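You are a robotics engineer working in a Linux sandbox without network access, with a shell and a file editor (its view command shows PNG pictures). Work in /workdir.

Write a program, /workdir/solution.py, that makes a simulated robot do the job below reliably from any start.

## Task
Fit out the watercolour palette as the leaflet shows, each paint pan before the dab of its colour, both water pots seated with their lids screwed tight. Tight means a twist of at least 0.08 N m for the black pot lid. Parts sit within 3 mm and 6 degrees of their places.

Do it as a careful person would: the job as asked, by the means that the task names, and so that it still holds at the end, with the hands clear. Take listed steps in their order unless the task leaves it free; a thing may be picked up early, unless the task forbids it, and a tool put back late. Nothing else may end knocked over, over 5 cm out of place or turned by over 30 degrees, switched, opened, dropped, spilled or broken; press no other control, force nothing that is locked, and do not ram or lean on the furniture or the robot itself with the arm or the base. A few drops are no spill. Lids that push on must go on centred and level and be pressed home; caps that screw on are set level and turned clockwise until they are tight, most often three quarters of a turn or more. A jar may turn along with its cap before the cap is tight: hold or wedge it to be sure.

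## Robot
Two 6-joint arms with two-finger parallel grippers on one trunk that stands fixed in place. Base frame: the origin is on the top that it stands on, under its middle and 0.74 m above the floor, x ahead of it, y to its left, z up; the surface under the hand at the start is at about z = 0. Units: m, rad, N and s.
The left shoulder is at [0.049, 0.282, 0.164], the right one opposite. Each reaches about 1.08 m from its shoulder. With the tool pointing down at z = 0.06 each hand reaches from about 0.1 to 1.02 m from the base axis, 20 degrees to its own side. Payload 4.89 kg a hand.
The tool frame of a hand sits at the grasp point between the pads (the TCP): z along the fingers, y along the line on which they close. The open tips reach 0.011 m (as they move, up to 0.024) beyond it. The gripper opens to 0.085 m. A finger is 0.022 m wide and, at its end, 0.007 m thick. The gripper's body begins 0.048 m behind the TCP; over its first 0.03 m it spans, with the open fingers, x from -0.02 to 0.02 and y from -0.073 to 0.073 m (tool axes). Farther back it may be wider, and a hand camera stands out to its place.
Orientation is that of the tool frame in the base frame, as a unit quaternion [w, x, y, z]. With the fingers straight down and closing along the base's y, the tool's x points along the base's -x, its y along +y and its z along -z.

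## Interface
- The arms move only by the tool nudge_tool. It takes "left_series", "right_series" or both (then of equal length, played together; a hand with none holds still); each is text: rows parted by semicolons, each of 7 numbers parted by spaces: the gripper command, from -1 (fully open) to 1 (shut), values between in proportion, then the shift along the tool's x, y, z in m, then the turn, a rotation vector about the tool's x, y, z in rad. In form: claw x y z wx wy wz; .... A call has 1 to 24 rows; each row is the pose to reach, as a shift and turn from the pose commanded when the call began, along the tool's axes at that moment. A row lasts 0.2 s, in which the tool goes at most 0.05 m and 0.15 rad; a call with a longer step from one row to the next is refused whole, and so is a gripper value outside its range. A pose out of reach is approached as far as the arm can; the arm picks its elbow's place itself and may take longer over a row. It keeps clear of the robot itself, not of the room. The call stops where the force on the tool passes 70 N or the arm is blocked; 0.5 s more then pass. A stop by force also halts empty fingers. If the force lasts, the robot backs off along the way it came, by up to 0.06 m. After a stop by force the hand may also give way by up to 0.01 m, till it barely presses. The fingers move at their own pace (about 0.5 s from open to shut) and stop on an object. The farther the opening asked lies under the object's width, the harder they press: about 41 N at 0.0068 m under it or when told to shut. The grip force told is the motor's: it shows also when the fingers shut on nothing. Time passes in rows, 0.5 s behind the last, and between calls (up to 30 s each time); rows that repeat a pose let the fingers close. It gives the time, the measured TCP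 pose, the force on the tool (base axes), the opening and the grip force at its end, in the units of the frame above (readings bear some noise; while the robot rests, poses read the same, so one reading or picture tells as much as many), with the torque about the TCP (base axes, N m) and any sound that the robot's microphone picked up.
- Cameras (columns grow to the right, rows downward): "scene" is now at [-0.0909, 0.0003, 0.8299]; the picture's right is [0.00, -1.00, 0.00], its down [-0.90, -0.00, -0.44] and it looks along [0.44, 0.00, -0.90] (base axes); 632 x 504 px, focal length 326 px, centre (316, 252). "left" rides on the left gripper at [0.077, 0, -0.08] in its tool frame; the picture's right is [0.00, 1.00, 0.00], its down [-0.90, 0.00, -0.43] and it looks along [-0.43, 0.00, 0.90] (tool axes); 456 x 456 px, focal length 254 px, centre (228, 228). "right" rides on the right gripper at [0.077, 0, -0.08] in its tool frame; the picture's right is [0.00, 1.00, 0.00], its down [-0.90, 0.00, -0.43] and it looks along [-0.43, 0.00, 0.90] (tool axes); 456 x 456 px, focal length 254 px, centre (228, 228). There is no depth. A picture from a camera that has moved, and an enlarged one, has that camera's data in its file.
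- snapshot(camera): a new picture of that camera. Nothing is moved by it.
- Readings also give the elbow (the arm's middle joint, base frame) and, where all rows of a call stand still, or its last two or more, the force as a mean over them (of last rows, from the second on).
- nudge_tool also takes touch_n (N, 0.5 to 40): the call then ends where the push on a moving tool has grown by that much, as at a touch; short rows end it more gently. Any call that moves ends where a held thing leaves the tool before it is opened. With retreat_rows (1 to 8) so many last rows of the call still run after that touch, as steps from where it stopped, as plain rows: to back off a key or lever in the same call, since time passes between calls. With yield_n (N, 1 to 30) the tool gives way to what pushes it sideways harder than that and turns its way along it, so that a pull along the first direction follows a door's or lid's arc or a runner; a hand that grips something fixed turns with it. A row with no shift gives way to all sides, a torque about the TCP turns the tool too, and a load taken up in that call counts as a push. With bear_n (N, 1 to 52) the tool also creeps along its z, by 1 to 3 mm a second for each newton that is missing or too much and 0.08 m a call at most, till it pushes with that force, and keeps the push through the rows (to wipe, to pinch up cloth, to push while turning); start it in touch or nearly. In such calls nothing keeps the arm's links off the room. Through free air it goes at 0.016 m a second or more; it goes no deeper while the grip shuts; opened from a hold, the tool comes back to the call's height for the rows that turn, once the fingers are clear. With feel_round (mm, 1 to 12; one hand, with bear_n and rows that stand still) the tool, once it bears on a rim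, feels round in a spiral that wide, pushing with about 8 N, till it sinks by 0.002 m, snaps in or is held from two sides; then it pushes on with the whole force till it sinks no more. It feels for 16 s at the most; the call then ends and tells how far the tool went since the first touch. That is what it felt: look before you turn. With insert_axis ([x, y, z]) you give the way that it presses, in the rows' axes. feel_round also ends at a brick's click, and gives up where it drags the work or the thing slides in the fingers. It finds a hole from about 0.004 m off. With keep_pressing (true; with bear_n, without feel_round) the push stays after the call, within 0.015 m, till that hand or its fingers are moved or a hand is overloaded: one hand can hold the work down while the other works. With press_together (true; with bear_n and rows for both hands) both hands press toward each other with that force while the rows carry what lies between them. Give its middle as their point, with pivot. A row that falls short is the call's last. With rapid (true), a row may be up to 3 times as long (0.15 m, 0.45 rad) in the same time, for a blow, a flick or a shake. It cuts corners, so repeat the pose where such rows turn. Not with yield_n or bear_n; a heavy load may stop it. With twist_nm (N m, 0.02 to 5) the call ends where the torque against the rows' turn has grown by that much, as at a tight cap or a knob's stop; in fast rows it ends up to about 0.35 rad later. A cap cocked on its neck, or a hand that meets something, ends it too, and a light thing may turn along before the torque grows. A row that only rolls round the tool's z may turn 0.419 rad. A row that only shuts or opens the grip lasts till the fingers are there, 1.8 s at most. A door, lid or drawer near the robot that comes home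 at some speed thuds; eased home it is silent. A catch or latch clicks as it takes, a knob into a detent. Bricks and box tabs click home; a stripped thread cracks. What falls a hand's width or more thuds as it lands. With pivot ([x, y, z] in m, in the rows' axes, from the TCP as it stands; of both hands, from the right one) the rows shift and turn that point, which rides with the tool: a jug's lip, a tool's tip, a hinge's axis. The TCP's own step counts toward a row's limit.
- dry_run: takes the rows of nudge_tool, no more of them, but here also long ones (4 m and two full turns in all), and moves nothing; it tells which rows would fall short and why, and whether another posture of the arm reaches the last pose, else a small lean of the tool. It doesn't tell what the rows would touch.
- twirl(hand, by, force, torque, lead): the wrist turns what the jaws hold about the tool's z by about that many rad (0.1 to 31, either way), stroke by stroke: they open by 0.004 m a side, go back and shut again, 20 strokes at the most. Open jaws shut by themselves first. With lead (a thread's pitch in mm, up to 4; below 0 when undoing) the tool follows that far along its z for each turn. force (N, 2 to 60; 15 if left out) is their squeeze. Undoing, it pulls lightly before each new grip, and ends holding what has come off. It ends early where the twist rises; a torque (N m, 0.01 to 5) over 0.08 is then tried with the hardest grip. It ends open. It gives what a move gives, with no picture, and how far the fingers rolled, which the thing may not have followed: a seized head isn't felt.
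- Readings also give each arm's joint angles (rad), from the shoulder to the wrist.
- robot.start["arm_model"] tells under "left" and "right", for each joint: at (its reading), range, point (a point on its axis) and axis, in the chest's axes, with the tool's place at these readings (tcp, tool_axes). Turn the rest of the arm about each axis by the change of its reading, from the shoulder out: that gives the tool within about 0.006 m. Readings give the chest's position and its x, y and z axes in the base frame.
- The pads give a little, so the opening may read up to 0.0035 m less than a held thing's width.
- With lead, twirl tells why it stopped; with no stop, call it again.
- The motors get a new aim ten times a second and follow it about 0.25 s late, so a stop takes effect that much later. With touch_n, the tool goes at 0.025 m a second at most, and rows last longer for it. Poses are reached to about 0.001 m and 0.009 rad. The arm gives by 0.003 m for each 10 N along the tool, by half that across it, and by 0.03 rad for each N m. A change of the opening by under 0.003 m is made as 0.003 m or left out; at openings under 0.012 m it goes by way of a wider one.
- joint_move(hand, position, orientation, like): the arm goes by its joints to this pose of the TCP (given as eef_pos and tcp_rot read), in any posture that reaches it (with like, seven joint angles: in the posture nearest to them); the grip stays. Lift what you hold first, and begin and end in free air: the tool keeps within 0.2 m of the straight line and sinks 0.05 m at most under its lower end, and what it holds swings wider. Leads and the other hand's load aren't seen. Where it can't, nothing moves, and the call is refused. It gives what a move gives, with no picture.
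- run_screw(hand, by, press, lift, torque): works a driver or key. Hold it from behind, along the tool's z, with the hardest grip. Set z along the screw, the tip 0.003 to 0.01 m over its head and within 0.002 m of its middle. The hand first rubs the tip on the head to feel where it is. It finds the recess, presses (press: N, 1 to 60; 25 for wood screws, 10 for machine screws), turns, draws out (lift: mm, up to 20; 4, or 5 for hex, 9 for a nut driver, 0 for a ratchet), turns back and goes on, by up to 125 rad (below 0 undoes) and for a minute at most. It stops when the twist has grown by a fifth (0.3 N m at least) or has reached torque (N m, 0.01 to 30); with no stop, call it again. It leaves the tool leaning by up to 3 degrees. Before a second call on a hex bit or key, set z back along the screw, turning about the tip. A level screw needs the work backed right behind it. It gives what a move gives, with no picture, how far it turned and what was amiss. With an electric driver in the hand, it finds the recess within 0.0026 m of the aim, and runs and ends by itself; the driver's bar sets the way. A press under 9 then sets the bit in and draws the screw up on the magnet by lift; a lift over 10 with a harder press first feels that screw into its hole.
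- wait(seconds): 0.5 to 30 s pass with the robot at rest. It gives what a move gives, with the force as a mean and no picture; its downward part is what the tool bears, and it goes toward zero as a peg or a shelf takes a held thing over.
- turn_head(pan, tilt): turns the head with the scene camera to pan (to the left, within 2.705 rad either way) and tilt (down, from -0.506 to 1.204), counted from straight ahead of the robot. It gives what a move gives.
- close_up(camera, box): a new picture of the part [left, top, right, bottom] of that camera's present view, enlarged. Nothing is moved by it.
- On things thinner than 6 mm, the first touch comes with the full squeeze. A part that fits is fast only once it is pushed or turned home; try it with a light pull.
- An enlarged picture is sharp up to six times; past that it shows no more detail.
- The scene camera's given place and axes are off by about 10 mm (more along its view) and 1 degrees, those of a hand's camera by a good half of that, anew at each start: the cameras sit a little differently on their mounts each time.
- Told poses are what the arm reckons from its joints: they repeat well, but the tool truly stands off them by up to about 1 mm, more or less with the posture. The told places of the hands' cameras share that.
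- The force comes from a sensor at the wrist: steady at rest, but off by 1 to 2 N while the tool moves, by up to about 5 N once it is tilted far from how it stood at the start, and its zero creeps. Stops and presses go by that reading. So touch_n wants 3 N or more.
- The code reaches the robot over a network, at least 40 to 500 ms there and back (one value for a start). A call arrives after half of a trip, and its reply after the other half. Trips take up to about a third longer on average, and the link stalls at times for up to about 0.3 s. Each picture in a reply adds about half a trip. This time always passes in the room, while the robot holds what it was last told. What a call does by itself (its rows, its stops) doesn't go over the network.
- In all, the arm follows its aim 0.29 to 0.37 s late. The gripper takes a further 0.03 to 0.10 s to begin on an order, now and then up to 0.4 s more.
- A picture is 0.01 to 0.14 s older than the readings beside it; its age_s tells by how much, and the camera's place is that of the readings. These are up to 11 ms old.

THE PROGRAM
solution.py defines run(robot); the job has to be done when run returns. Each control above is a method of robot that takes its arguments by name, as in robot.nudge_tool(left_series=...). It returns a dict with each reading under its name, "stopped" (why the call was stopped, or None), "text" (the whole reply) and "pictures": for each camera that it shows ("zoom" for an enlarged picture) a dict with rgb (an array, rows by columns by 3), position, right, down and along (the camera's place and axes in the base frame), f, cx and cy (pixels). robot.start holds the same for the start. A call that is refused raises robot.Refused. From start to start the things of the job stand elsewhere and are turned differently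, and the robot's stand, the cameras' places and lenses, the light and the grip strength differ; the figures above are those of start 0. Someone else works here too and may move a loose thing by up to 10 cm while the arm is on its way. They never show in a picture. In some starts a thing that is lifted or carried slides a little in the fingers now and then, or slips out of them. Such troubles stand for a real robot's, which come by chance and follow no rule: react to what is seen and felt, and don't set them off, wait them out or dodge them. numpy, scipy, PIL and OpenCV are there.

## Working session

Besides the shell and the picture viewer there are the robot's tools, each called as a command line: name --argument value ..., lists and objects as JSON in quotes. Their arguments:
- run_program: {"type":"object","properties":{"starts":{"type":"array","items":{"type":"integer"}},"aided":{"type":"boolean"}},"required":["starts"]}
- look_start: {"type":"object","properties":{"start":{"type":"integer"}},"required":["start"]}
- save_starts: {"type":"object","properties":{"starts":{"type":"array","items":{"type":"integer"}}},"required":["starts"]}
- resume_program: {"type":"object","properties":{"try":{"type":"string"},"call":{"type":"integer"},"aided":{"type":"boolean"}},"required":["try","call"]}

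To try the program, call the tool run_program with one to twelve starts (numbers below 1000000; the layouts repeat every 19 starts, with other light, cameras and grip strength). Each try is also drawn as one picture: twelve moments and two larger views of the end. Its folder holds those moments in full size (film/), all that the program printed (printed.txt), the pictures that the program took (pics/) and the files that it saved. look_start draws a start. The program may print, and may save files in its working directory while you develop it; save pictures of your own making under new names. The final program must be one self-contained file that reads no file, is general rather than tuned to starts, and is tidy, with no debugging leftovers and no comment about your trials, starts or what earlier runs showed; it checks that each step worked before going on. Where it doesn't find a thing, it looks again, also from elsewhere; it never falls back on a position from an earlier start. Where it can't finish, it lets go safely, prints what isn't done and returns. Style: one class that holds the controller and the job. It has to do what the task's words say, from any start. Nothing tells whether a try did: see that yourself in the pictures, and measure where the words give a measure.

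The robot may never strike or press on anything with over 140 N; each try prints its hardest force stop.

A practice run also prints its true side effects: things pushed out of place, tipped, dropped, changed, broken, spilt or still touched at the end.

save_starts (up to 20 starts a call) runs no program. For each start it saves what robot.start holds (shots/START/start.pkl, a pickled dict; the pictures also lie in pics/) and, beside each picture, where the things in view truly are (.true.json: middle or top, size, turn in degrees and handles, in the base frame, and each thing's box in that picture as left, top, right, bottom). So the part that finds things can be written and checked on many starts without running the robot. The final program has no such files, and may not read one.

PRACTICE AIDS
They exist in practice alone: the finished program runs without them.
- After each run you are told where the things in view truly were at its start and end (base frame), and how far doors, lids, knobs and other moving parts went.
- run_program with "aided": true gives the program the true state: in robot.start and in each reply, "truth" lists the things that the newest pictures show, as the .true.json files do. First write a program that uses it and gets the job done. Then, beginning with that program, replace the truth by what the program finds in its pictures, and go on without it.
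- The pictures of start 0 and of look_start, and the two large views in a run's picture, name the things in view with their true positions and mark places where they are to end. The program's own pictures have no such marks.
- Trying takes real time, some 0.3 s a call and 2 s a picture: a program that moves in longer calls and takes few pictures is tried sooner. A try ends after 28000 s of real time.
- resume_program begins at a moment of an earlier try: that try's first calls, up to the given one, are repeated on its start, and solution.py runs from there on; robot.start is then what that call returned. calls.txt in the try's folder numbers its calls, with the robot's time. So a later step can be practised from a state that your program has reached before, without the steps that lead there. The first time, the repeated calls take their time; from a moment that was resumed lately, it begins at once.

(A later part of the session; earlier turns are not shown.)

```bash
cd /workdir; cat src/40_detect.py src/45_stock.py
```

```text
    # ------------------------------------------------------------ finding the parts

    def over_palette(self, points):
        return (np.abs(carry(inverse(self.palette), points)[..., :2]) < np.array(PALETTE_SIZE) / 2).all(-1)

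    def showing(self, kind, pose):
        """A part's model but for the edges that are sunk in the palette."""
        points = carry(pose, self.models[kind][:, :3])
        return self.models[kind][(points[:, 2] > PALETTE_TOP - 0.002) | ~self.over_palette(points)]

    @staticmethod
    def aligned(kind, pose, reference):
        """Among the poses of a part that look the same, the one that is turned least from the reference."""
        if kind in ("pan", "pot"):
            spins = [pose @ frame(NONE, turn(quarters * np.pi / 2 * Z)) for quarters in range(0, 4, 2 if kind == "pan" else 1)]
            return min(spins, key=lambda spin: gap(spin, reference)[1])
        axis = 0 if kind == "brush" else 2
        return frame(pose[:3, 3], turn(swing(reference[:3, axis], pose[:3, axis])) @ reference[:3, :3])

    def near(self, kind, pose, place, leeway=1.0):
        """Whether a part at a pose counts as sitting in a place."""
        distance, angle = gap(self.aligned(kind, pose, place), place)
        return distance < SEAT_SHIFT * leeway and angle < SEAT_TURN * leeway

    def busy_spots(self, views, middle, radius):
        """The places around a point where the views show edges that run more ways than one."""
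        xs, ys = middle[0] + span(radius, 0.002), middle[1] + span(radius, 0.002)
        points = grid(xs, ys, [0.02]).reshape(len(xs), len(ys), 3)
        total, seen = 0, 0
        for view in views:
            scale = view.focal / np.linalg.norm(middle - view.pose[:3, 3])
            field = self.edge_field(view, 0.0002 * scale)
            field = np.dstack([field, np.maximum(np.linalg.norm(field, axis=2) - 0.1, 0)])
            pixels = self.project(view, points)
            field = cv2.GaussianBlur(sample(cv2.GaussianBlur(field, (0, 0), 0.001 * scale), pixels), (0, 0), 6)
            clear = sample(view.clear, pixels)
            total, seen = total + clear * (field[..., 2] - 0.6 * np.linalg.norm(field[..., :2], axis=2)), seen + clear
        bustle = total / np.maximum(seen, 1)
        peaks = (bustle == cv2.dilate(bustle, np.ones((7, 7)))) & (bustle > 0.015)
        return points[peaks][np.argsort(-bustle[peaks])] * (1, 1, 0)

    @staticmethod
    def attitudes(kind, upright):
        """Rotations that a part may be found in: upright, or else leaning, on its side or overturned."""
        def spins(degrees, step):
            return [turn(angle * Z) for angle in np.radians(np.arange(0, degrees, step))]

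        if kind == "brush":
            return spins(360, 5) if upright else [spin @ turn(tilt * Y) for spin in spins(360, 6) for tilt in (-0.15, 0.15)]
        own = {"pan": spins(180, 15), "pot": spins(90, 15)}.get(kind, [np.eye(3)])
        if upright:
            return own
        leaning = [turn(0.42 * spin[:, 0]) @ other for spin in spins(360, 45) for other in own]
        lying = [spin @ turn(np.pi / 2 * axis) for spin in spins(360, 15) for axis in ((X, Y) if kind == "pan" else (X,))]
        return leaning + lying + [turn(np.pi * X) @ other for other in own]

    def colour_at(self, view, points, normal):
        """The median colour of points on a face, or None where the view doesn't show it."""
        pixels = self.project(view, points)[None]
        seen = sample(view.clear, pixels)[0] > 0.99
        if seen.sum() < 0.3 * len(points) or unit(view.pose[:3, 3] - points.mean(0)) @ normal < 0.2:
            return None
        return np.median(sample(view.image, pixels)[0][seen], axis=0) + 2

    def tint(self, views, pose, paint, white):
        """A paint's colour against the white beside it, from the view with the least sheen."""
        pairs = [[self.colour_at(view, carry(pose, points), pose[:3, 2]) for points in (paint, white)] for view in views]
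        tints = [colour / reference for colour, reference in pairs if colour is not None and reference is not None]
        return min(tints, key=np.sum, default=None)

    def pan_tint(self, pose, views):
        rim = edge_rectangle(0.0075 * Z, SIZE["pan"][:2] - 0.001, 0.002)[:, :3]
        return self.tint(views, pose, grid(span(0.006, 0.002), span(0.01, 0.002), [0.007]), rim)

    def paint_side_up(self, pose, views):
        """A pan's pose or that pose turned over, whichever has its top where the paint is."""
        both = [pose, pose @ frame(NONE, turn(np.pi * Y))]
        tints = [self.pan_tint(pose, views) for pose in both]
        return both[np.argmin([0.85 if tint is None else tint.min() for tint in tints])]

    def hue(self, pose, views):
        """The shares of red, green and blue in the middle of a part, and its brightness against its surroundings."""
        colours, shades = [], []
        for view in views:
            ray = unit(view.pose[:3, 3] - pose[:3, 3])
            colour = self.colour_at(view, carry(pose, grid(span(0.012, 0.002), span(0.002, 0.002), span(0.002, 0.002))), ray)
            around = self.colour_at(view, pose[:3, 3] + edge_oval(NONE, 0.035, 24)[:, :3], ray)
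            if colour is not None and around is not None:
                colours.append(colour / colour.sum())
                shades.append(colour.sum() / around.sum())
        return (np.mean(colours, axis=0), min(shades)) if colours else (np.full(3, np.nan), np.nan)

    def judged(self, kind, pose, views):
        """A sighting: how much speaks for a part at a pose, and its colour where that matters."""
        support = self.support(self.showing(kind, pose), pose, views, 0.0008)
        (red, green, blue), shade = self.hue(pose, views)
        tint = self.pan_tint(pose, views) if kind == "pan" else None
        sighting = SimpleNamespace(kind=kind, pose=pose, tint=tint if pose[2, 2] > 0.7 else None, doubts=0,
                                   colour=("red" if red > blue else "blue") if kind == "brush" else None,
                                   agreement=support.sum() / max(len(support), 25),
                                   evidence=(support - 0.45).sum() / len(self.models[kind]) / len(views))
        looks_right = {"pan": tint is None or tint.min() < 0.85,
                       "brush": max(red, blue) > 0.42 and green < 0.33 and min(red, blue) < 0.27,
                       "pot": max(red, green, blue) < 0.41,
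                       "dish": max(red, green, blue) < 0.43 and shade > 0.75,
                       "lid": max(red, green, blue) < 0.43 and shade < 0.85}
        if not looks_right[kind]:
            sighting.evidence = min(sighting.evidence, 0)
        if kind != "pan" and kind != "brush" and pose[2, 2] < -0.5:
            sighting.evidence *= 0.85
        return sighting

    def best_guess(self, kind, spot, upright, views, ground):
        """The best sighting of a part that rests near a spot."""
        model, outline, reach = self.models[kind], self.outline(kind), 0.036 if kind == "brush" else 0.018
        cells = self.cells(spot + grid(span(0.024, 0.006), span(0.024, 0.006), [0]))
        levels = [level for level in (0, MAT_TOP, PALETTE_TOP) if np.isclose(ground[cells[:, 0], cells[:, 1]], level, atol=0.002).any()]
        if kind == "brush":
            levels += [level + REST_FLOOR for level in levels]
        shifts = grid(span(reach, 0.003), span(reach, 0.003), levels or [0])
        poses = [frame(spot - (outline @ rotation[2]).min() * Z, rotation) for rotation in self.attitudes(kind, upright)]
        poses = self.search(model[::2], poses, shifts, views, 0.0012)[:2 if upright else 6]
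        if kind == "brush":
            poses += [poses[0] @ frame(way * X, turn(np.pi * Z)) for way in (-0.038, -0.02, -0.008)]
        leeway = [0.005, 0.005, 0.002, 0.1, 0.1, 0.2]
        poses = [self.fit(model, pose, views, (0.003, 0.002), leeway) for pose in poses]
        if kind == "pan":
            poses = [self.paint_side_up(pose, views) for pose in poses]
        poses = [self.fit(self.showing(kind, pose), pose, views, (0.0015, 0.001), leeway) for pose in poses]
        if kind == "brush":
            poses = [self.aligned(kind, pose, self.levelled(pose, 0)) for pose in poses]
        return max((self.judged(kind, pose, views) for pose in poses), key=lambda sighting: sighting.evidence)

    @staticmethod
    def distance_to(part, point):
        """How far a point lies from a part's core, seen from above."""
        core = max(SIZE[part.kind][0] - SIZE[part.kind][1], 0) / 2
        offset = (point - part.pose[:3, 3]) * (1, 1, 0)
        return np.linalg.norm((offset - part.pose[:3, 0] * np.clip(offset @ part.pose[:3, 0], -core, core))[:2])

    def overlap(self, first, second):
        room = 0.4 * (SIZE[first.kind][:2].min() + SIZE[second.kind][:2].min())
        return min(self.distance_to(first, second.pose[:3, 3]), self.distance_to(second, first.pose[:3, 3])) < room

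    def find_parts(self, views, middle, radius, wanted):
        """Sightings of parts around a point, but for the known ones. Wanted counts them by kind."""
        ground, known, found, doubtful = self.height_map([]), self.parts, [], []

        def missing():
            return [kind for kind, count in wanted.items() if sum(part.kind == kind for part in found) < count]

        def accept(sighting):
            if sighting.kind in missing() and not any(self.overlap(sighting, part) for part in known + found):
                found.append(sighting)

        for upright, tries in ((True, 40), (False, 24)):
            rest = self.without(views, known + found)
            for spot, kind in itertools.product(self.busy_spots(rest, middle, radius)[:tries], wanted):
                if kind in missing() and all(self.distance_to(part, spot) > 0.5 * SIZE[part.kind][1] for part in known + found):
                    sighting = self.best_guess(kind, spot, upright, rest, ground)
                    if sighting.agreement > 0.8 and sighting.evidence > (0.22 if upright else 0.16):
                        accept(sighting)
                    elif sighting.evidence > 0.11 and all(gap(sighting.pose, pose)[0] > 0.005 for pose in self.phantoms):
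                        doubtful.append(sighting)
        for sighting in sorted(doubtful, key=lambda sighting: -sighting.evidence):
            accept(sighting)
        return found

    # -------------------------------------------------------------- taking stock

    def look_around(self, hand, target, radius):
        """Views of the surroundings of a point from three sides, and from other sides each time."""
        height, views = 0.15 + 1.15 * radius, []
        region = target + edge_oval(NONE, radius, 24)[:, :3]
        spin = turn(0.7 * sum(np.linalg.norm(earlier - target) < 0.05 for earlier in self.surveyed) * Z)
        self.surveyed.append(target)
        for ahead, aside in ((-0.1, -0.42), (0.4, -0.05), (0.05, 0.3), (0.35, -0.4), (0.35, 0.3), (0.0, -0.7), (0.6, 0.0), (0.0, 0.0)):
            eye = target + height * spin @ (ahead, SIDE[hand] * aside, 1)
            if len(views) < 3 and self.go(hand, self.look_from(hand, eye, target), FULL_OPENING):
                self.settle(hand)
                views.append(self.hide_fingers(self.photo(hand, region, 2)))
        return views

    def missing(self):
        """How many parts of each kind there should be besides the ones known."""
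        counts = {kind: count - sum(part.kind == kind for part in self.parts) for kind, count in self.stock.items()}
        return {kind: count for kind, count in counts.items() if count > 0}

    def slot_of(self, part):
        return next((slot for slot in self.slots if slot.part is part), None)

    def forget(self, part):
        self.parts = self.others(part)
        if self.slot_of(part):
            self.slot_of(part).part = None

    def confirm(self, part, views):
        """Checks that a part is still where it was, and forgets it if it isn't."""
        slot = self.slot_of(part)
        if slot and any(other.base is slot and other.part for other in self.slots):
            return
        nearby = [other for other in self.others(part) if self.distance_to(other, part.pose[:3, 3]) < 0.1 and not self.overlap(part, other)]
        views, model = self.without(views, nearby), self.showing(part.kind, part.pose)
        pose = self.fit(model, part.pose, views, (0.002, 0.0015, 0.001), [0.005, 0.005, 0.002, 0.05, 0.05, 0.1])
        support = self.support(model, pose, views, 0.0008)
        if len(support) < 25:
            return
        if support.mean() < (0.4 if slot else 0.55):
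            self.forget(part)
        elif not slot:
            part.pose = self.aligned(part.kind, pose, part.pose)
        elif support.mean() > 0.7 and not self.near(part.kind, pose, self.place_of(slot), 1.25):
            slot.part, part.pose = None, pose

    def take_stock(self, views, middle, radius, kinds):
        """Brings the list of parts up to date around a point."""
        for part in list(self.parts):
            if np.linalg.norm((part.pose[:3, 3] - middle)[:2]) < radius:
                self.confirm(part, views)
        wanted = {kind: count for kind, count in self.missing().items() if kind in kinds}
        for part in self.find_parts(views, middle, radius, wanted):
            self.parts.append(part)
            if part.kind == "brush" and not self.over_palette(part.pose[:3, 3]) and part.pose[2, 3] > MAT_TOP + 0.01:
                self.cradles.append(self.levelled(part.pose, MAT_TOP))

    def survey_mat(self, hand, kinds):
        """Finds a mat more exactly, and the parts on and around it."""
        views = self.look_around(hand, self.mats[hand][:3, 3], 0.215)
        if len(views) < 2:
            return
        mat, score = self.find_flat("mat", self.mats[hand][:3, 3], (0.05, 0.05), span(0.5, 0.035), views)
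        if score > 0.4:
            for view in views:
                view.pose = mat @ inverse(self.fit(self.models["mat"], mat, [view], (0.003, 0.002, 0.0015, 0.001), LEVEL)) @ view.pose
            self.mats[hand] = mat
        self.take_stock(views, self.mats[hand][:3, 3], 0.22, kinds)

    def survey(self, point, radius):
        """Takes stock around a point, with the hand on its side."""
        middle = point * (1, 1, 0) + MAT_TOP * Z
        hand = min(SIDE, key=lambda hand: 0.1 * self.parked[hand] - SIDE[hand] * (middle[1] - 0.03))
        views = self.look_around(hand, middle, radius)
        if len(views) > 1:
            self.follow_palette(hand, self.without(views, self.parts))
            self.take_stock(views, middle, radius, STOCK)

    def survey_about(self, part):
        """Takes stock as far around a part's last place as it may have been moved."""
        self.survey(part.pose[:3, 3], 0.115 + SIZE[part.kind][0] / 2)

    def search_table(self, kind):
        """Looks for the missing parts of a kind: where it looked last, on the mats and then everywhere."""
        spots = [self.surveyed[-1], "left", "right", self.palette[:3, 3]] + list(grid([0.22, 0.48], [0.5, 0.2, -0.2, -0.5], [0]))
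        for spot in spots:
            if kind not in self.missing():
                return
            if isinstance(spot, str):
                self.survey_mat(spot, STOCK)
            else:
                self.survey(spot, 0.2)
        self.stock[kind] -= self.missing().get(kind, 0)
```

```bash
cd /workdir; cat src/50_plan.py src/70_job.py
```

```text
    # ----------------------------------------------------------------- planning

    def possible_grips(self, kind):
        """Ways to hold a part, in sets of equal width: tool poses in the part's frame, and their flaws."""
        half = SIZE[kind] / 2
        if kind == "pan":
            axes, core = [(Y, 0), (X, 0.4), (Z, 0.8)], grid(*(span(0.9 * extent, 0.0015) for extent in half))
        elif kind == "pot":
            axes, core = [(Y, 0), (X, 0)], grid(span(0.01, 0.002), span(0.01, 0.002), np.arange(-0.016, 0.007, 0.0015))
        elif kind == "brush":
            axes, core = [(turn(roll * X) @ Y, 0) for roll in span(0.5, 0.25)], grid(span(0.008, 0.002), [0], span(0.004, 0.001))
        else:
            axes, core = [(turn(yaw * Z) @ Y, 0) for yaw in np.radians(range(0, 180, 15))], grid([0], [0], span(half[2], 0.0005))
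            axes += [(Z, 1.0)] if kind == "lid" else []
        sets, asides = {}, (0, -0.005, 0.005, -0.0085, 0.0085, -0.012, 0.012) if kind == "pan" else (0, -0.005, 0.005)
        for (axis, flaw), way in itertools.product(axes, (1, -1)):
            width = 2 * half[1] if kind in ("lid", "dish", "brush") and axis[2] < 0.9 else 2 * half @ axis
            first = unit(np.cross(np.cross(Z, axis), axis)) if axis[2] < 0.9 else X
            for pitch in np.radians(range(-50, 51, 10) if kind == "brush" else range(-180, 180, 10)):
                approach = turn(pitch * axis) @ first
                rotation = np.c_[np.cross(way * axis, approach), way * axis, approach]
                local = core @ rotation
                for aside, depth in itertools.product(asides, GRIP_DEPTHS[kind]):
                    cover = np.mean((np.abs(local[:, 0] - aside) < 0.0095) & (local[:, 2] < depth))
                    if cover > (0.3 if abs(aside) < 0.006 else 0.15):
                        grip = frame(rotation @ (aside, 0, depth - self.tip_length(width)), rotation)
                        sets.setdefault(round(width, 4), []).append((grip, flaw + 2 * (1 - cover) + 20 * abs(aside)))
        return [SimpleNamespace(width=width, poses=np.array([grip for grip, _ in grips]), flaws=np.array([flaw for _, flaw in grips]))
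                for width, grips in sets.items()]

    def surroundings(self, parts):
        """Height maps widened by the margins that the fingers and the hand need, and by ampler ones."""
        heights = self.height_map(parts)
        return [self.widened(heights, margin) for margin in (0.002, 0.004, 0.010)]

    def hardship(self, hand, tools, width, surroundings):
        """For each tool pose, how awkward it is to hold something of a width there; infinite where it can't be done."""
        tight, medium, ample = surroundings
        cost = np.full(len(tools), np.inf)
        lean = np.arccos(np.clip(-tools[:, 2, 2], -1, 1))
        raised = tools.copy()
        raised[:, 2, 3] += HOVER
        index = np.flatnonzero((lean < 1.2) & self.posture(hand, tools).fine & self.posture(hand, raised).fine)
        fingers, body = (np.vstack(points) for points in zip(self.hand_points(width), self.hand_points(width + GRIP_PLAY)))
        for heights, points, least in ((tight, fingers, 0.0012), (medium, body, 0.003)):
            index = index[self.headroom(heights, tools[index], points) > least]
        cost[index] = (lean[index] ** 2 + 0.02 * self.posture(hand, tools[index]).roll ** 2
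                       + 0.6 * (self.headroom(medium, tools[index], fingers) < 0.0012)
                       + 0.5 * (self.headroom(ample, tools[index], body) < 0.008))
        return cost

    def shunned(self, hand, tools):
        """Which of the tool poses resemble one that the arm has failed to get to."""
        like = np.zeros(len(tools), bool)
        for other, pose in self.failures:
            if other == hand:
                near = np.linalg.norm(tools[:, :3, 3] - pose[:3, 3], axis=1) < 0.02
                like |= near & ((tools[:, :3, :3] * pose[:3, :3]).sum((1, 2)) > 1 + 2 * np.cos(0.2))
        return like

    def takings(self, hand, kind, pose, surroundings):
        """The grips by which a hand can take a part at a pose, with their costs."""
        sets = []
        for grips in self.grips[kind]:
            tools = pose @ grips.poses
            costs = grips.flaws + 0.5 * self.hardship(hand, tools, grips.width, surroundings)
            usable = np.isfinite(costs) & ~self.shunned(hand, tools)
            sets.append(SimpleNamespace(width=grips.width, poses=grips.poses[usable], costs=costs[usable]))
        return sets

    def best_move(self, hand, takings, goals, surroundings, most_lean):
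        """The best way to bring a part to one of the goals without changing the grip, or None."""
        best = None
        for grips, goal in itertools.product(takings, goals):
            tools = goal @ grips.poses
            index = np.flatnonzero((-tools[:, 2, 2] > np.cos(most_lean)) & (grips.costs < (best.cost if best else np.inf)))
            index = index[~self.shunned(hand, tools[index])]
            costs = grips.costs[index] + self.hardship(hand, tools[index], grips.width, surroundings)
            if costs.min(initial=np.inf) < (best.cost if best else np.inf):
                best = SimpleNamespace(hand=hand, goal=goal, grip=grips.poses[index[costs.argmin()]], width=grips.width,
                                       cost=costs.min(), slot=None)
        return best

    def place_of(self, slot):
        """The pose that a part has when it sits in a slot."""
        return self.palette @ slot.place

    def landing_of(self, slot):
        """The pose in which a part is set into a slot: a lid rests higher until it is screwed down."""
        return shifted(self.place_of(slot), THREAD_TRAVEL * slot.loose * Z)

    def free_spots(self, part, near):
        """A few level places on or by the mats with room around them, the best first."""
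        heights = self.height_map(self.others(part))
        room = 0.5 * np.linalg.norm(SIZE[part.kind][:2]) + 0.008
        level = self.widened(heights, room) + self.widened(-heights, room) < 0.001
        free = cv2.distanceTransform((heights < MAT_TOP + 0.001).astype(np.uint8), cv2.DIST_L2, 3) * MAP_CELL
        spots = np.vstack([carry(mat, grid(span(0.18, 0.01), span(0.18, 0.01), [0])) for mat in self.mats.values()])
        rows, columns = self.cells(spots).T
        spots[:, 2] = heights[rows, columns]
        reach = np.min([np.linalg.norm((spots - ARM_BASE * (1, side, 1))[:, :2], axis=1) for side in SIDE.values()], axis=0)
        merit = np.minimum(free[rows, columns], 0.08) - 0.1 * np.linalg.norm(spots - near, axis=1) - np.maximum(0.3 - reach, 0)
        merit[~level[rows, columns] | (spots[:, 2] > MAT_TOP + 0.001)] = -np.inf
        chosen = []
        while len(chosen) < 5 and np.isfinite(merit.max()):
            chosen.append(spots[merit.argmax()])
            merit[np.linalg.norm(spots - chosen[-1], axis=1) < 0.07] = -np.inf
        return chosen

    def standing(self, kind, spot, rotation):
        """The pose of a part that touches the level of a spot."""
        return frame(spot - (self.outline(kind) @ rotation[2]).min() * Z, rotation)

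    def come_to_rest(self, kind, pose):
        """The pose that a part takes when it is let go, upright if it leans only a little."""
        if pose[2, 2] < 0.7:
            return pose
        spot = np.r_[pose[:2, 3], carry(pose, self.outline(kind))[:, 2].min()]
        return self.standing(kind, spot, turn(swing(pose[:3, 2], Z)) @ pose[:3, :3])

    def stages(self, kind, spot, tilt):
        """Poses in which a part can be set down at a spot, at any yaw and tilted either way."""
        tilts = [tilt * way * axis for way in (1, -1) for axis in ((X, Y) if kind == "pan" else (Y,))] if tilt else [NONE]
        return [self.standing(kind, spot, turn(yaw * Z) @ turn(tilt)) for yaw in np.radians(range(0, 360, 30)) for tilt in tilts]

    def plan(self, part, slot):
        """The next move that brings a part nearer its slot: into it, or to where it can be taken better."""
        kind, load = part.kind, self.load
        hands = ["left", "right"] if kind == "pan" else ["right", "left"]
        around = self.surroundings(self.others(part))
        at_slot = self.surroundings(self.others(part, slot.base and slot.base.part))
        count = {"pan": 2, "pot": 4, "brush": 1}.get(kind, 12)
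        goals = [self.landing_of(slot) @ frame(NONE, turn(2 * np.pi * k / count * Z)) for k in range(count)]
        ready = part.pose[2, 2] > 0.7 and (kind != "pan" or part.tint is not None) and not (load and load.setbacks > 2)
        tilts = [0, 0.3, 0.55] * int(part.pose[2, 2] > -0.7) + [np.pi / 2] * int(part.pose[2, 2] < 0.7)

        def into_slot(hand, takings):
            return self.best_move(hand, takings, goals, at_slot, 0.7 if kind == "brush" else 0.45)

        for hand in [load.hand] if load else hands:
            if load:
                takings = [SimpleNamespace(width=load.width, poses=load.grip[None], costs=np.zeros(1))]
            else:
                takings = self.takings(hand, kind, part.pose, around)
            move = ready and into_slot(hand, takings)
            if move:
                move.slot = slot
                return move
            for tilt, spot in itertools.product(tilts, self.free_spots(part, part.pose[:3, 3])):
                moves = [self.best_move(hand, takings, [stage], around, 1.15) for stage in self.stages(kind, spot, tilt)]
                for move in sorted(filter(None, moves), key=lambda move: move.cost)[:3]:
                    rest = self.come_to_rest(kind, move.goal)
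                    if rest[2, 2] < 0.7 or any(into_slot(other, self.takings(other, kind, rest, around)) for other in hands):
                        return move
        return None

    # ------------------------------------------------------------------ the job

    def part_for(self, slot):
        """The loose part that belongs in a slot, or first of all a pan whose paint has yet to be seen."""
        loose = [part for part in self.parts if part.kind == slot.kind and part.colour == slot.colour and not self.slot_of(part)]
        if slot.kind != "pan" or not loose:
            return min(loose, key=lambda part: gap(part.pose, self.place_of(slot))[0], default=None)
        unseen = [part for part in loose if part.tint is None]
        if unseen and slot.tries < MOST_TRIES - 4:
            return unseen[0]
        empty = [other for other in self.slots if other.kind == "pan" and not other.part]
        costs = [[1 if part.tint is None else np.sum((part.tint - other.tint) ** 2) for part in loose] for other in empty]
        return next((loose[column] for row, column in zip(*linear_sum_assignment(costs)) if empty[row] is slot), None)

    def advance(self, slot):
        """Takes the next step toward filling a slot."""
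        if slot.kind in self.missing():
            self.search_table(slot.kind)
        part = self.load.part if self.load else self.part_for(slot)
        if part is None:
            slot.tries = MOST_TRIES
            return
        if not self.load and self.near(part.kind, part.pose, self.landing_of(slot), 1.5 if part.kind == "lid" else 1):
            if not slot.loose or self.screw(part, slot):
                part.pose = self.aligned(part.kind, self.place_of(slot), part.pose)
                slot.part, slot.loose, self.failures = part, False, []
                return
        move = self.plan(part, slot)
        if move and (self.load or self.pick(part, move)):
            self.put(move)
        elif not move and self.load:
            self.let_go()
        elif not move:
            self.failures = []
            self.survey_about(part)

    def next_slot(self):
        """The first slot in the leaflet's order that is still to be filled."""
        return next((slot for slot in self.slots
                     if not slot.part and slot.tries < MOST_TRIES and (not slot.base or slot.base.part)), None)

    def work(self):
        if not any(self.find_furnishings(pan, tilt) for pan, tilt in ((0, 1.1), (0.15, 1.0), (-0.15, 1.2))):
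            self.slots = []
            return
        self.survey_mat("right", ("pot", "lid", "dish", "brush"))
        self.survey_mat("left", ("pan",))
        while self.next_slot():
            while slot := self.next_slot():
                slot.tries += 1
                self.advance(slot)
                if self.load and slot.tries >= MOST_TRIES:
                    self.let_go()
            self.survey(self.palette[:3, 3], 0.18)

    def finish(self):
        """Takes the hands clear and tells how far the job got."""
        if self.load:
            self.let_go()
        if not self.slots:
            print("Not done: the palette was not found.")
            return
        for hand in SIDE:
            if not self.parked[hand] and not self.park(hand):
                self.rise(hand)
        undone = [slot.name for slot in self.slots if not slot.part]
        print(f"Not done: {', '.join(undone)}." if undone else "The palette is fitted out.")


def run(robot):
    job = PaletteJob(robot)
    try:
        job.work()
    except robot.Refused as refusal:
        print(f"The robot refused a call: {refusal}")
    job.finish()
```

```bash
cd /workdir; cat src/60_handle.py; cat dev/build.sh dev/x2.py dev/rec.py dev/ed.py
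```

```text
    # ----------------------------------------------------------------- handling

    @staticmethod
    def straight(start, end, step):
        """Rows along a short straight way."""
        turning = turn_vector(end[:3, :3] @ start[:3, :3].T)
        count = int(max(np.linalg.norm((end - start)[:3, 3]) / step, np.linalg.norm(turning) / 0.12)) + 1
        shares = np.arange(1, count + 1) / count
        return [frame(start[:3, 3] + share * (end - start)[:3, 3], turn(share * turning) @ start[:3, :3]) for share in shares]

    @staticmethod
    def upward(tool):
        """The steepest way up that keeps between the fingers what is between them."""
        return unit(Z - tool[:3, 1] * tool[2, 1])

    def rise(self, hand):
        start = self.aim[hand]
        clear = shifted(start, 0.012 * self.upward(start))
        self.play(hand, self.straight(start, clear, 0.007) + self.straight(clear, shifted(start, HOVER * self.upward(start)), 0.018))

    def descend(self, hand, goal, up):
        """Goes over a pose and down to it, or to a touch. Returns how far short of the pose it ended."""
        above = shifted(goal, max((self.aim[hand] - goal)[:3, 3] @ up, 0) * up)
        self.play(hand, self.straight(self.aim[hand], above, 0.02) + self.straight(above, goal, 0.005), touch_n=5)
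        return (self.measured(hand) - goal)[:3, 3] @ up

    def set_fingers(self, hand, opening):
        self.play(hand, [self.aim[hand]] * 2, max(opening, 0))

    def holds(self, hand, width):
        return width - 0.004 < self.reading[f"{hand}_gripper_width"] < width + 0.002

    def close_view(self, hand, kind, pose, margin):
        """An enlarged picture of a part and a margin around it."""
        return self.photo(hand, carry(pose, grid([-1, 1], [-1, 1], [-1, 1]) * (SIZE[kind] / 2 + margin)))

    def look_again(self, hand, part):
        """Checks from close by that a part is about where it was, and notes where exactly."""
        self.settle(hand)
        kind, reach = part.kind, 0.012
        views, model = [self.hide_fingers(self.close_view(hand, kind, part.pose, reach))], self.showing(kind, part.pose)
        yaws = [0] if kind in ("lid", "dish") and part.pose[2, 2] > 0.99 else span(0.3, 0.1)
        guesses = [frame(part.pose[:3, 3], turn(yaw * Z) @ part.pose[:3, :3]) for yaw in yaws]
        guesses = self.search(model[::2], guesses, grid(span(reach, 0.0015), span(reach, 0.0015), [0]), views, 0.001)
        poses = [self.fit(model, pose, views, (0.002, 0.0015, 0.001, 0.0006), [0.005, 0.005, 0.0005, 0.015, 0.015, 0.2])
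                 for pose in [part.pose] + guesses[:2]]
        best = max((self.judged(kind, pose, views) for pose in poses), key=lambda sighting: sighting.evidence)
        if best.agreement < 0.6 or best.evidence < 0.08:
            return False
        part.pose = self.aligned(kind, best.pose, part.pose)
        if part.tint is None:
            part.tint = best.tint
        return True

    def pick(self, part, move):
        """Takes a part as planned. Returns whether the hand holds it; if not, what is known of it is brought up to date."""
        hand, planned, tint = move.hand, part.pose @ move.grip, part.tint
        if not self.go(hand, shifted(planned, HOVER * self.upward(planned)), move.width + GRIP_PLAY):
            self.failures.append((hand, planned))
            return False
        if not self.look_again(hand, part) and part.doubts < 2:
            part.doubts += 1
            self.survey_about(part)
            return False
        tool = part.pose @ move.grip
        if np.any(np.greater(gap(tool, planned), (0.004, 0.1))) or part.tint is not tint:
            return False
        if self.descend(hand, tool, self.upward(tool)) < 0.003:
            self.set_fingers(hand, move.width - SQUEEZE)
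            if self.holds(hand, move.width):
                self.load = SimpleNamespace(hand=hand, part=part, grip=move.grip, width=move.width, setbacks=0)
                self.rise(hand)
                return self.still_held()
            self.set_fingers(hand, move.width + GRIP_PLAY)
        self.rise(hand)
        self.failures.append((hand, tool))
        self.phantoms.append(part.pose)
        self.forget(part)
        self.survey_about(part)
        return False

    def still_held(self):
        """Whether the hand still holds its load. If it has slipped out, looks where it went."""
        load = self.load
        if self.holds(load.hand, load.width):
            return True
        self.settle(load.hand)
        if self.reading[f"{load.hand}_gripper_width"] > max(load.width - SQUEEZE, 0) + 0.003:
            self.let_go()
        else:
            load.part.pose, self.load = self.aim[load.hand] @ inverse(load.grip), None
            self.forget(load.part)
            self.survey_about(load.part)
        return False

    def look_in_hand(self):
        """Measures how the held part sits between the fingers. Returns whether it could."""
        load, kind = self.load, self.load.part.kind
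        view = self.close_view(load.hand, kind, self.aim[load.hand] @ inverse(load.grip), 0.01)
        view.opening = load.width + 0.004
        views, model, axes = [self.hide_fingers(view)], self.models[kind], view.tool[:3, :3]
        expected = view.tool @ inverse(load.grip)
        guesses = [frame(expected[:3, 3], turn(pitch * axes[:, 1]) @ expected[:3, :3]) for pitch in span(0.48, 0.06)]
        guesses = self.search(model[::2], guesses, grid(span(0.01, 0.001), [0], span(0.01, 0.001)) @ axes.T, views, 0.0007)
        leeway = [0.003, 0.001, 0.002, 0.015, 0.08, 0.015]
        poses = [self.fit(model, pose, views, (0.0015, 0.001, 0.0006, 0.0004), leeway, axes) for pose in [expected] + guesses[:3]]
        scores = [self.agreement(model, pose, views, 0.0004) + 0.04 * (pose is poses[0]) for pose in poses]
        if max(scores) < 0.45:
            return False
        load.grip = inverse(self.aligned(kind, poses[np.argmax(scores)], expected)) @ view.tool
        return True

    def look_at_palette(self):
        """Measures the palette's pose from where the loaded hand stands. Returns whether it was about where it was thought."""
        hand, part = self.load.hand, self.load.part
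        view = self.hide_fingers(self.photo(hand))
        held = SimpleNamespace(kind=part.kind, pose=view.tool @ inverse(self.load.grip))
        return self.follow_palette(hand, self.without([view], self.others(part) + [held]))

    def press_in(self, hand, tool):
        """Lowers the load to where it bears. Returns whether that is as deep as the pose."""
        if self.descend(hand, shifted(tool, 0.013 * Z), Z) > 0.003:
            return False
        self.settle(hand)
        goal, height = shifted(tool, -0.003 * Z), np.inf
        for _ in range(3):
            before, height = height, self.descend(hand, goal, Z) - 0.003
            if height < 0.0003 or before - height < 0.0003:
                break
            goal = frame((*self.aim[hand][:2, 3], goal[2, 3]), self.aim[hand][:3, :3])
        return height < 0.0022

    def release(self):
        """Opens the fingers and takes the hand up. Returns the pose that the part was let go in."""
        hand, pose = self.load.hand, self.measured(self.load.hand) @ inverse(self.load.grip)
        self.load = None
        self.set_fingers(hand, self.reading[f"{hand}_gripper_width"] + GRIP_PLAY)
        self.rise(hand)
        return pose

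    def put(self, move):
        """Brings the load to the goal of a move and checks how it sits. After a setback it is still held."""
        load, part, palette = self.load, self.load.part, self.palette
        hand, bottom = load.hand, carry(move.goal, self.outline(part.kind))[:, 2].min()
        there = self.go(hand, shifted(move.goal @ load.grip, max(TALLEST_PART + 0.008 - bottom, 0.022) * Z))
        if not self.still_held():
            return
        load.setbacks += 1
        if not there:
            self.failures.append((hand, move.goal @ load.grip))
            return
        self.settle(hand)
        before = load.grip
        self.look_in_hand()
        if move.slot and not self.look_at_palette():
            return
        if np.any(np.greater(gap(load.grip, before), (0.005, 0.12))) and load.setbacks < 3:
            return
        goal = self.palette @ inverse(palette) @ move.goal if move.slot else move.goal
        seated = self.press_in(hand, goal @ load.grip)
        if not self.still_held():
            return
        if move.slot and not seated:
            self.rise(hand)
            return
        self.release()
        part.pose, part.doubts = goal if move.slot else self.come_to_rest(part.kind, goal), 0
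        if not self.look_again(hand, part):
            self.forget(part)
            self.survey_about(part)

    def let_go(self):
        """Sets the load down gently, at a free spot if the hand can get there."""
        hand, part = self.load.hand, self.load.part
        for spot in self.free_spots(part, self.aim[hand][:3, 3]):
            if self.go(hand, frame(spot + 0.11 * Z, self.aim[hand][:3, :3])):
                break
        self.descend(hand, shifted(self.aim[hand], -self.aim[hand][2, 3] * Z), Z)
        part.pose = self.release()
        self.forget(part)
        self.survey_about(part)

    # ----------------------------------------------------------------- the lids

    def plan_stroke(self, lid, slot):
        """A hand and the tool pose from which it can best turn a lid through one stroke, or None."""
        around, width = self.surroundings(self.others(lid, slot.base.part)), SIZE["lid"][0]
        position = np.r_[lid.pose[:2, 3], self.landing_of(slot)[2, 3] - GRIP_DEPTHS["lid"][0] + self.tip_length(width)]
        angles = np.arange(0, STROKE + LAST_STEP * LAST_STEPS + 0.2, 0.2)
        for hand in sorted(SIDE, key=self.parked.get):
            starts = [frame(position, turn(yaw * Z) @ DOWN) for yaw in np.radians(range(0, 360, 20))]
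            strokes = [np.array([self.rolled(start, angle) for angle in angles]) for start in starts]
            costs = [self.hardship(hand, stroke, width, around).sum() for stroke in strokes]
            for best in np.argsort(costs)[:6]:
                if np.isfinite(costs[best]) and self.go(hand, shifted(starts[best], HOVER * Z), width + GRIP_PLAY):
                    if self.in_reach(hand, strokes[best], width):
                        return hand, starts[best]
        return None

    @staticmethod
    def rolled(tool, angle):
        return tool @ frame(NONE, turn(angle * Z))

    def tighten(self, hand, zero):
        """Turns on in small steps while the twist rises. Returns whether it rose far enough."""
        for step in range(LAST_STEPS):
            self.play(hand, [self.rolled(self.aim[hand], LAST_STEP)] * 2)
            twist = self.reading[f"{hand}_ft_torque"][2] - zero
            if twist > TIGHT_TWIST:
                return True
            if step > 2 and twist < 0.035:
                break
        return False

    def screw(self, lid, slot):
        """Screws down a lid that rests on its pot. Returns whether it is down and tight; if not, it is left loose."""
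        found = self.plan_stroke(lid, slot)
        if not found:
            return False
        (hand, start), width = found, SIZE["lid"][0]
        self.settle(hand)
        first, tight = start[2, 3], False
        for _ in range(int(1.6 * THREAD_TRAVEL / THREAD_PITCH * 2 * np.pi / STROKE) + 1):
            if self.descend(hand, start, Z) > 0.003:
                break
            zero = self.reading[f"{hand}_ft_torque"][2]
            self.set_fingers(hand, width - SQUEEZE)
            if not self.holds(hand, width):
                break
            level = self.measured(hand)[2, 3]
            rows = [self.rolled(self.aim[hand], angle) for angle in np.arange(1, STROKE / STROKE_ROW + 1) * STROKE_ROW]
            stopped = self.play(hand, rows, bear_n=4, twist_nm=0.05)
            self.aim[hand] = self.measured(hand)
            if stopped or self.reading[f"{hand}_ft_torque"][2] - zero > 0.05:
                tight = self.tighten(hand, zero)
            start = shifted(start, (self.measured(hand)[2, 3] - level) * Z)
            if tight:
                break
            self.set_fingers(hand, width + GRIP_PLAY)
            self.play(hand, self.straight(self.measured(hand), shifted(start, 0.001 * Z), 0.01))
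            self.settle(hand)
        done = tight and first - start[2, 3] > THREAD_TRAVEL - 0.002
        if not done and (tight or first - start[2, 3] > 0.001):
            self.unscrew(hand)
        self.set_fingers(hand, width + GRIP_PLAY)
        self.rise(hand)
        return done

    def unscrew(self, hand):
        turns = THREAD_TRAVEL / THREAD_PITCH + 0.2
        self.reading.update(self.robot.twirl(hand=hand, by=-2 * np.pi * turns, force=20, lead=-1000 * THREAD_PITCH))
        self.aim[hand] = self.measured(hand)
#!/bin/bash
cd /workdir
if [ "$1" = final ]; then cat src/*.py > solution.py; else cat src/*.py dev/rec.py dev/x2.py $2 > solution.py; fi
python -c "import py_compile; py_compile.compile('solution.py', doraise=True)" && wc -l solution.py


# ---- dev instrumentation
import functools as _ft, traceback as _tb
np.set_printoptions(suppress=True, precision=2, linewidth=220)
_S = SimpleNamespace(views=[], sup=[], depth=0, cpu=_time.process_time())
def _log(job, text):
    print(f"{job.reading['t']:5.0f} #{len(job.robot.log)} {' ' * _S.depth}{text}")
def _keep(job, tag, items):
    for view in _S.views:
        im = np.clip(view.image, 0, 255).astype(np.uint8)
        job.robot.views.append(dict(tag=tag, call=view.call, items=items, rgb=cv2.imencode('.png', im)[1], clear=cv2.imencode('.png', view.clear.astype(np.uint8))[1],
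                                    **{k: v for k, v in vars(view).items() if k not in ('image', 'fields', 'clear', 'call')}))
    _S.views = []
def _wrap(name):
    def deco(f):
        orig = getattr(PaletteJob, name)
        setattr(PaletteJob, name, lambda self, *a, **k: f(self, _ft.partial(orig, self), *a, **k))
    return deco
def _d(a, b, axes=np.eye(3)):
    return f"d{(a - b)[:3, 3] @ axes * 1000} r{np.degrees(turn_vector(a[:3, :3] @ b[:3, :3].T) @ axes).round(1)}"
def _p(part):
    return f"{part.kind}@{(part.pose[:3, 3] * 1000).round().astype(int)} tilt {np.degrees(angle_between(part.pose[:3, 2], Z)):.0f}"
@_wrap('photo')
def _(job, f, *a, **k):
    v = f(*a, **k); v.call = len(job.robot.log); _S.views.append(v); return v
@_wrap('support')
def _(job, f, *a, **k):
    s = f(*a, **k); _S.sup.append((s.sum() / max(len(s), 25), len(s))); return s
@_wrap('find_palette')
def _(job, f, v):
    r = f(v); _log(job, f"find_palette {r[1]:.2f}"); return r
@_wrap('calibrate')
def _(job, f, hand):
    r = f(hand); _log(job, f"calibrate {hand} {len(r)}"); _keep(job, 'cal', [('palette', job.palette)]); return r
@_wrap('take_stock')
def _(job, f, views, middle, radius, kinds):
    before = list(job.parts); t = _time.process_time(); f(views, middle, radius, kinds)
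    new = [p for p in job.parts if all(p is not q for q in before)]; gone = [q for q in before if all(p is not q for p in job.parts)]
    _log(job, f"STOCK {middle} r{radius:.2f} views {len(views)} cpu {_time.process_time() - t:.0f} gone {[_p(p) for p in gone]} new {len(new)} " +
         str([f'{_p(p)} ag {p.agreement:.2f} ev {p.evidence:.2f}' for p in new if len(new) < 5 or p.agreement < 0.8 or p.pose[2, 2] < 0.97]) + f" missing {job.missing()}")
    _keep(job, 'stock', [(p.kind, p.pose) for p in job.parts])
@_wrap('confirm')
def _(job, f, part, views):
    _S.sup = []; p0 = part.pose; slot = job.slot_of(part); f(part, views)
    if _S.sup and (_S.sup[-1][0] < 0.75 or gap(p0, part.pose)[0] > 0.002): _log(job, f"confirm {_p(part)} {slot and slot.name} ag {_S.sup[-1][0]:.2f} n {_S.sup[-1][1]} {_d(part.pose, p0)}")
@_wrap('plan')
def _(job, f, part, slot):
    t = _time.process_time(); m = f(part, slot)
    lean = lambda T: np.degrees(angle_between(-T[:3, 2], Z))
    _log(job, f"PLAN {slot.name} try {slot.tries} {_p(part)} " + (f"{m.hand} cost {m.cost:.2f} w {m.width} lean {lean(part.pose @ m.grip):.0f}/{lean(m.goal @ m.grip):.0f} " + ('' if m.slot else f'STAGE {m.goal[:3, 3]} tilt {np.degrees(angle_between(m.goal[:3, 2], Z)):.0f}') if m else 'NONE') + (f" cpu {_time.process_time() - t:.1f}" if _time.process_time() - t > 1 else ''))
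    return m
@_wrap('look_again')
def _(job, f, hand, part):
    _S.sup = []; p0 = part.pose; r = f(hand, part)
    _log(job, f"  again {'' if r else 'FAILED '}ag {max(s[0] for s in _S.sup):.2f} {_d(part.pose, p0)}"); _keep(job, 'again', [(part.kind, part.pose)]); return r
@_wrap('look_in_hand')
def _(job, f):
    _S.sup = []; g0 = job.load.grip; r = f()
    _log(job, f"  held {'' if r else 'FAILED '}ag {np.array([s[0] for s in _S.sup])} {_d(inverse(job.load.grip), inverse(g0))}")
    _keep(job, 'held', [(job.load.part.kind, _S.views[-1].tool @ inverse(job.load.grip))]); return r
@_wrap('follow_palette')
def _(job, f, hand, views):
    _S.sup = []; p0 = job.palette; r = f(hand, views)
    _log(job, f"  palette {'' if r else 'FAILED '}ag {_S.sup[0][0]:.2f} n {_S.sup[0][1]} {_d(job.palette, p0)}")
    if job.load: _keep(job, 'palette', [('pockets', job.palette)])
    return r
@_wrap('press_in')
def _(job, f, hand, tool):
    f0 = np.array(job.reading[hand + '_force']); n = len(job.robot.log); r = f(hand, tool)
    _log(job, f"  press {'' if r else 'FAILED '}{_d(job.measured(hand), tool)} F {np.array(job.reading[hand + '_force']) - f0} calls {len(job.robot.log) - n}"); return r
@_wrap('play')
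def _(job, f, hand, poses, opening=None, **k):
    r = f(hand, poses, opening, **k)
    if r and 'as much as was asked' not in r: _log(job, f"  STOP {r[:150]}")
    extra = [l for l in job.reading['text'].split('\n') if 'sound' in l or 'heard' in l]
    if extra: _log(job, f"  SOUND {extra}")
    return r
@_wrap('go')
def _(job, f, hand, goal, *a):
    r = f(hand, goal, *a)
    if not r: _log(job, f"  go FAILED {hand} {goal[:3, 3]} {goal[:3, 2]}")
    return r
@_wrap('pick')
def _(job, f, part, move):
    r = f(part, move)
    if not r: _log(job, f"  pick FAILED")
    return r
@_wrap('holds')
def _(job, f, hand, width):
    r = f(hand, width)
    if not r: _log(job, f"  holds FAILED {width} {job.reading[hand + '_gripper_width']} at {job.measured(hand)[:3, 3] * 1000}")
    return r
@_wrap('tighten')
def _(job, f, hand, zero):
    n = len(job.robot.log); r = f(hand, zero)
    _log(job, f"  tighten {r} zero {zero} {[q[hand + '_ft_torque'][2] for _, _, q in job.robot.log[n - 1:]]}"); return r
@_wrap('screw')
def _(job, f, lid, slot):
    n = len(job.robot.log); r = f(lid, slot)
    _log(job, f"  screw {'' if r else 'FAILED '}" + str([(round(q['right_eef_pos'][2] * 1000, 1), q['right_force'], q['right_ft_torque'][2]) for _, kw, q in job.robot.log[n:] if 'bear_n' in kw])); return r

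def run(robot):
    rec = _Rec(robot); job = PaletteJob(rec)
    try:
        job.work()
        job.finish()
    except Exception:
        print(_tb.format_exc())
    finally:
        print('cpu', round(_time.process_time() - _S.cpu), 'tries', [s.tries for s in job.slots])
        rec.save(mats=job.mats, palette=job.palette, leaflet=job.leaflet, correction=job.correction, slots=job.slots, parts=job.parts, cradles=job.cradles)


# ---- dev recorder
import pickle as _pickle, time as _time
class _Rec:
    def __init__(s, robot):
        s._r = robot; s.start = robot.start; s.Refused = robot.Refused; s.log = []; s.views = []
    def __getattr__(s, name):
        def call(**kw):
            t0 = _time.time()
            try:
                r = getattr(s._r, name)(**kw)
            except s.Refused as e:
                s.log.append((name, kw, 'REFUSED ' + str(e))); print('DBG refused', name, e); raise
            q = dict(r)
            if 'pictures' in q: q['pictures'] = {k: {a: b for a, b in v.items() if a != 'rgb'} for k, v in q['pictures'].items()}
            s.log.append((name, kw, q))
            return r
        return call
    def save(s, **extra):
        _pickle.dump(dict(start=s.start, log=s.log, dbg=s.views, **extra), open('rec.pkl', 'wb'))
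def sub(path, old, new, count=1):
    path = '/workdir/src/' + path
    s = open(path).read()
    assert old in s, (path, old)
    open(path, 'w').write(s.replace(old, new, count))
```

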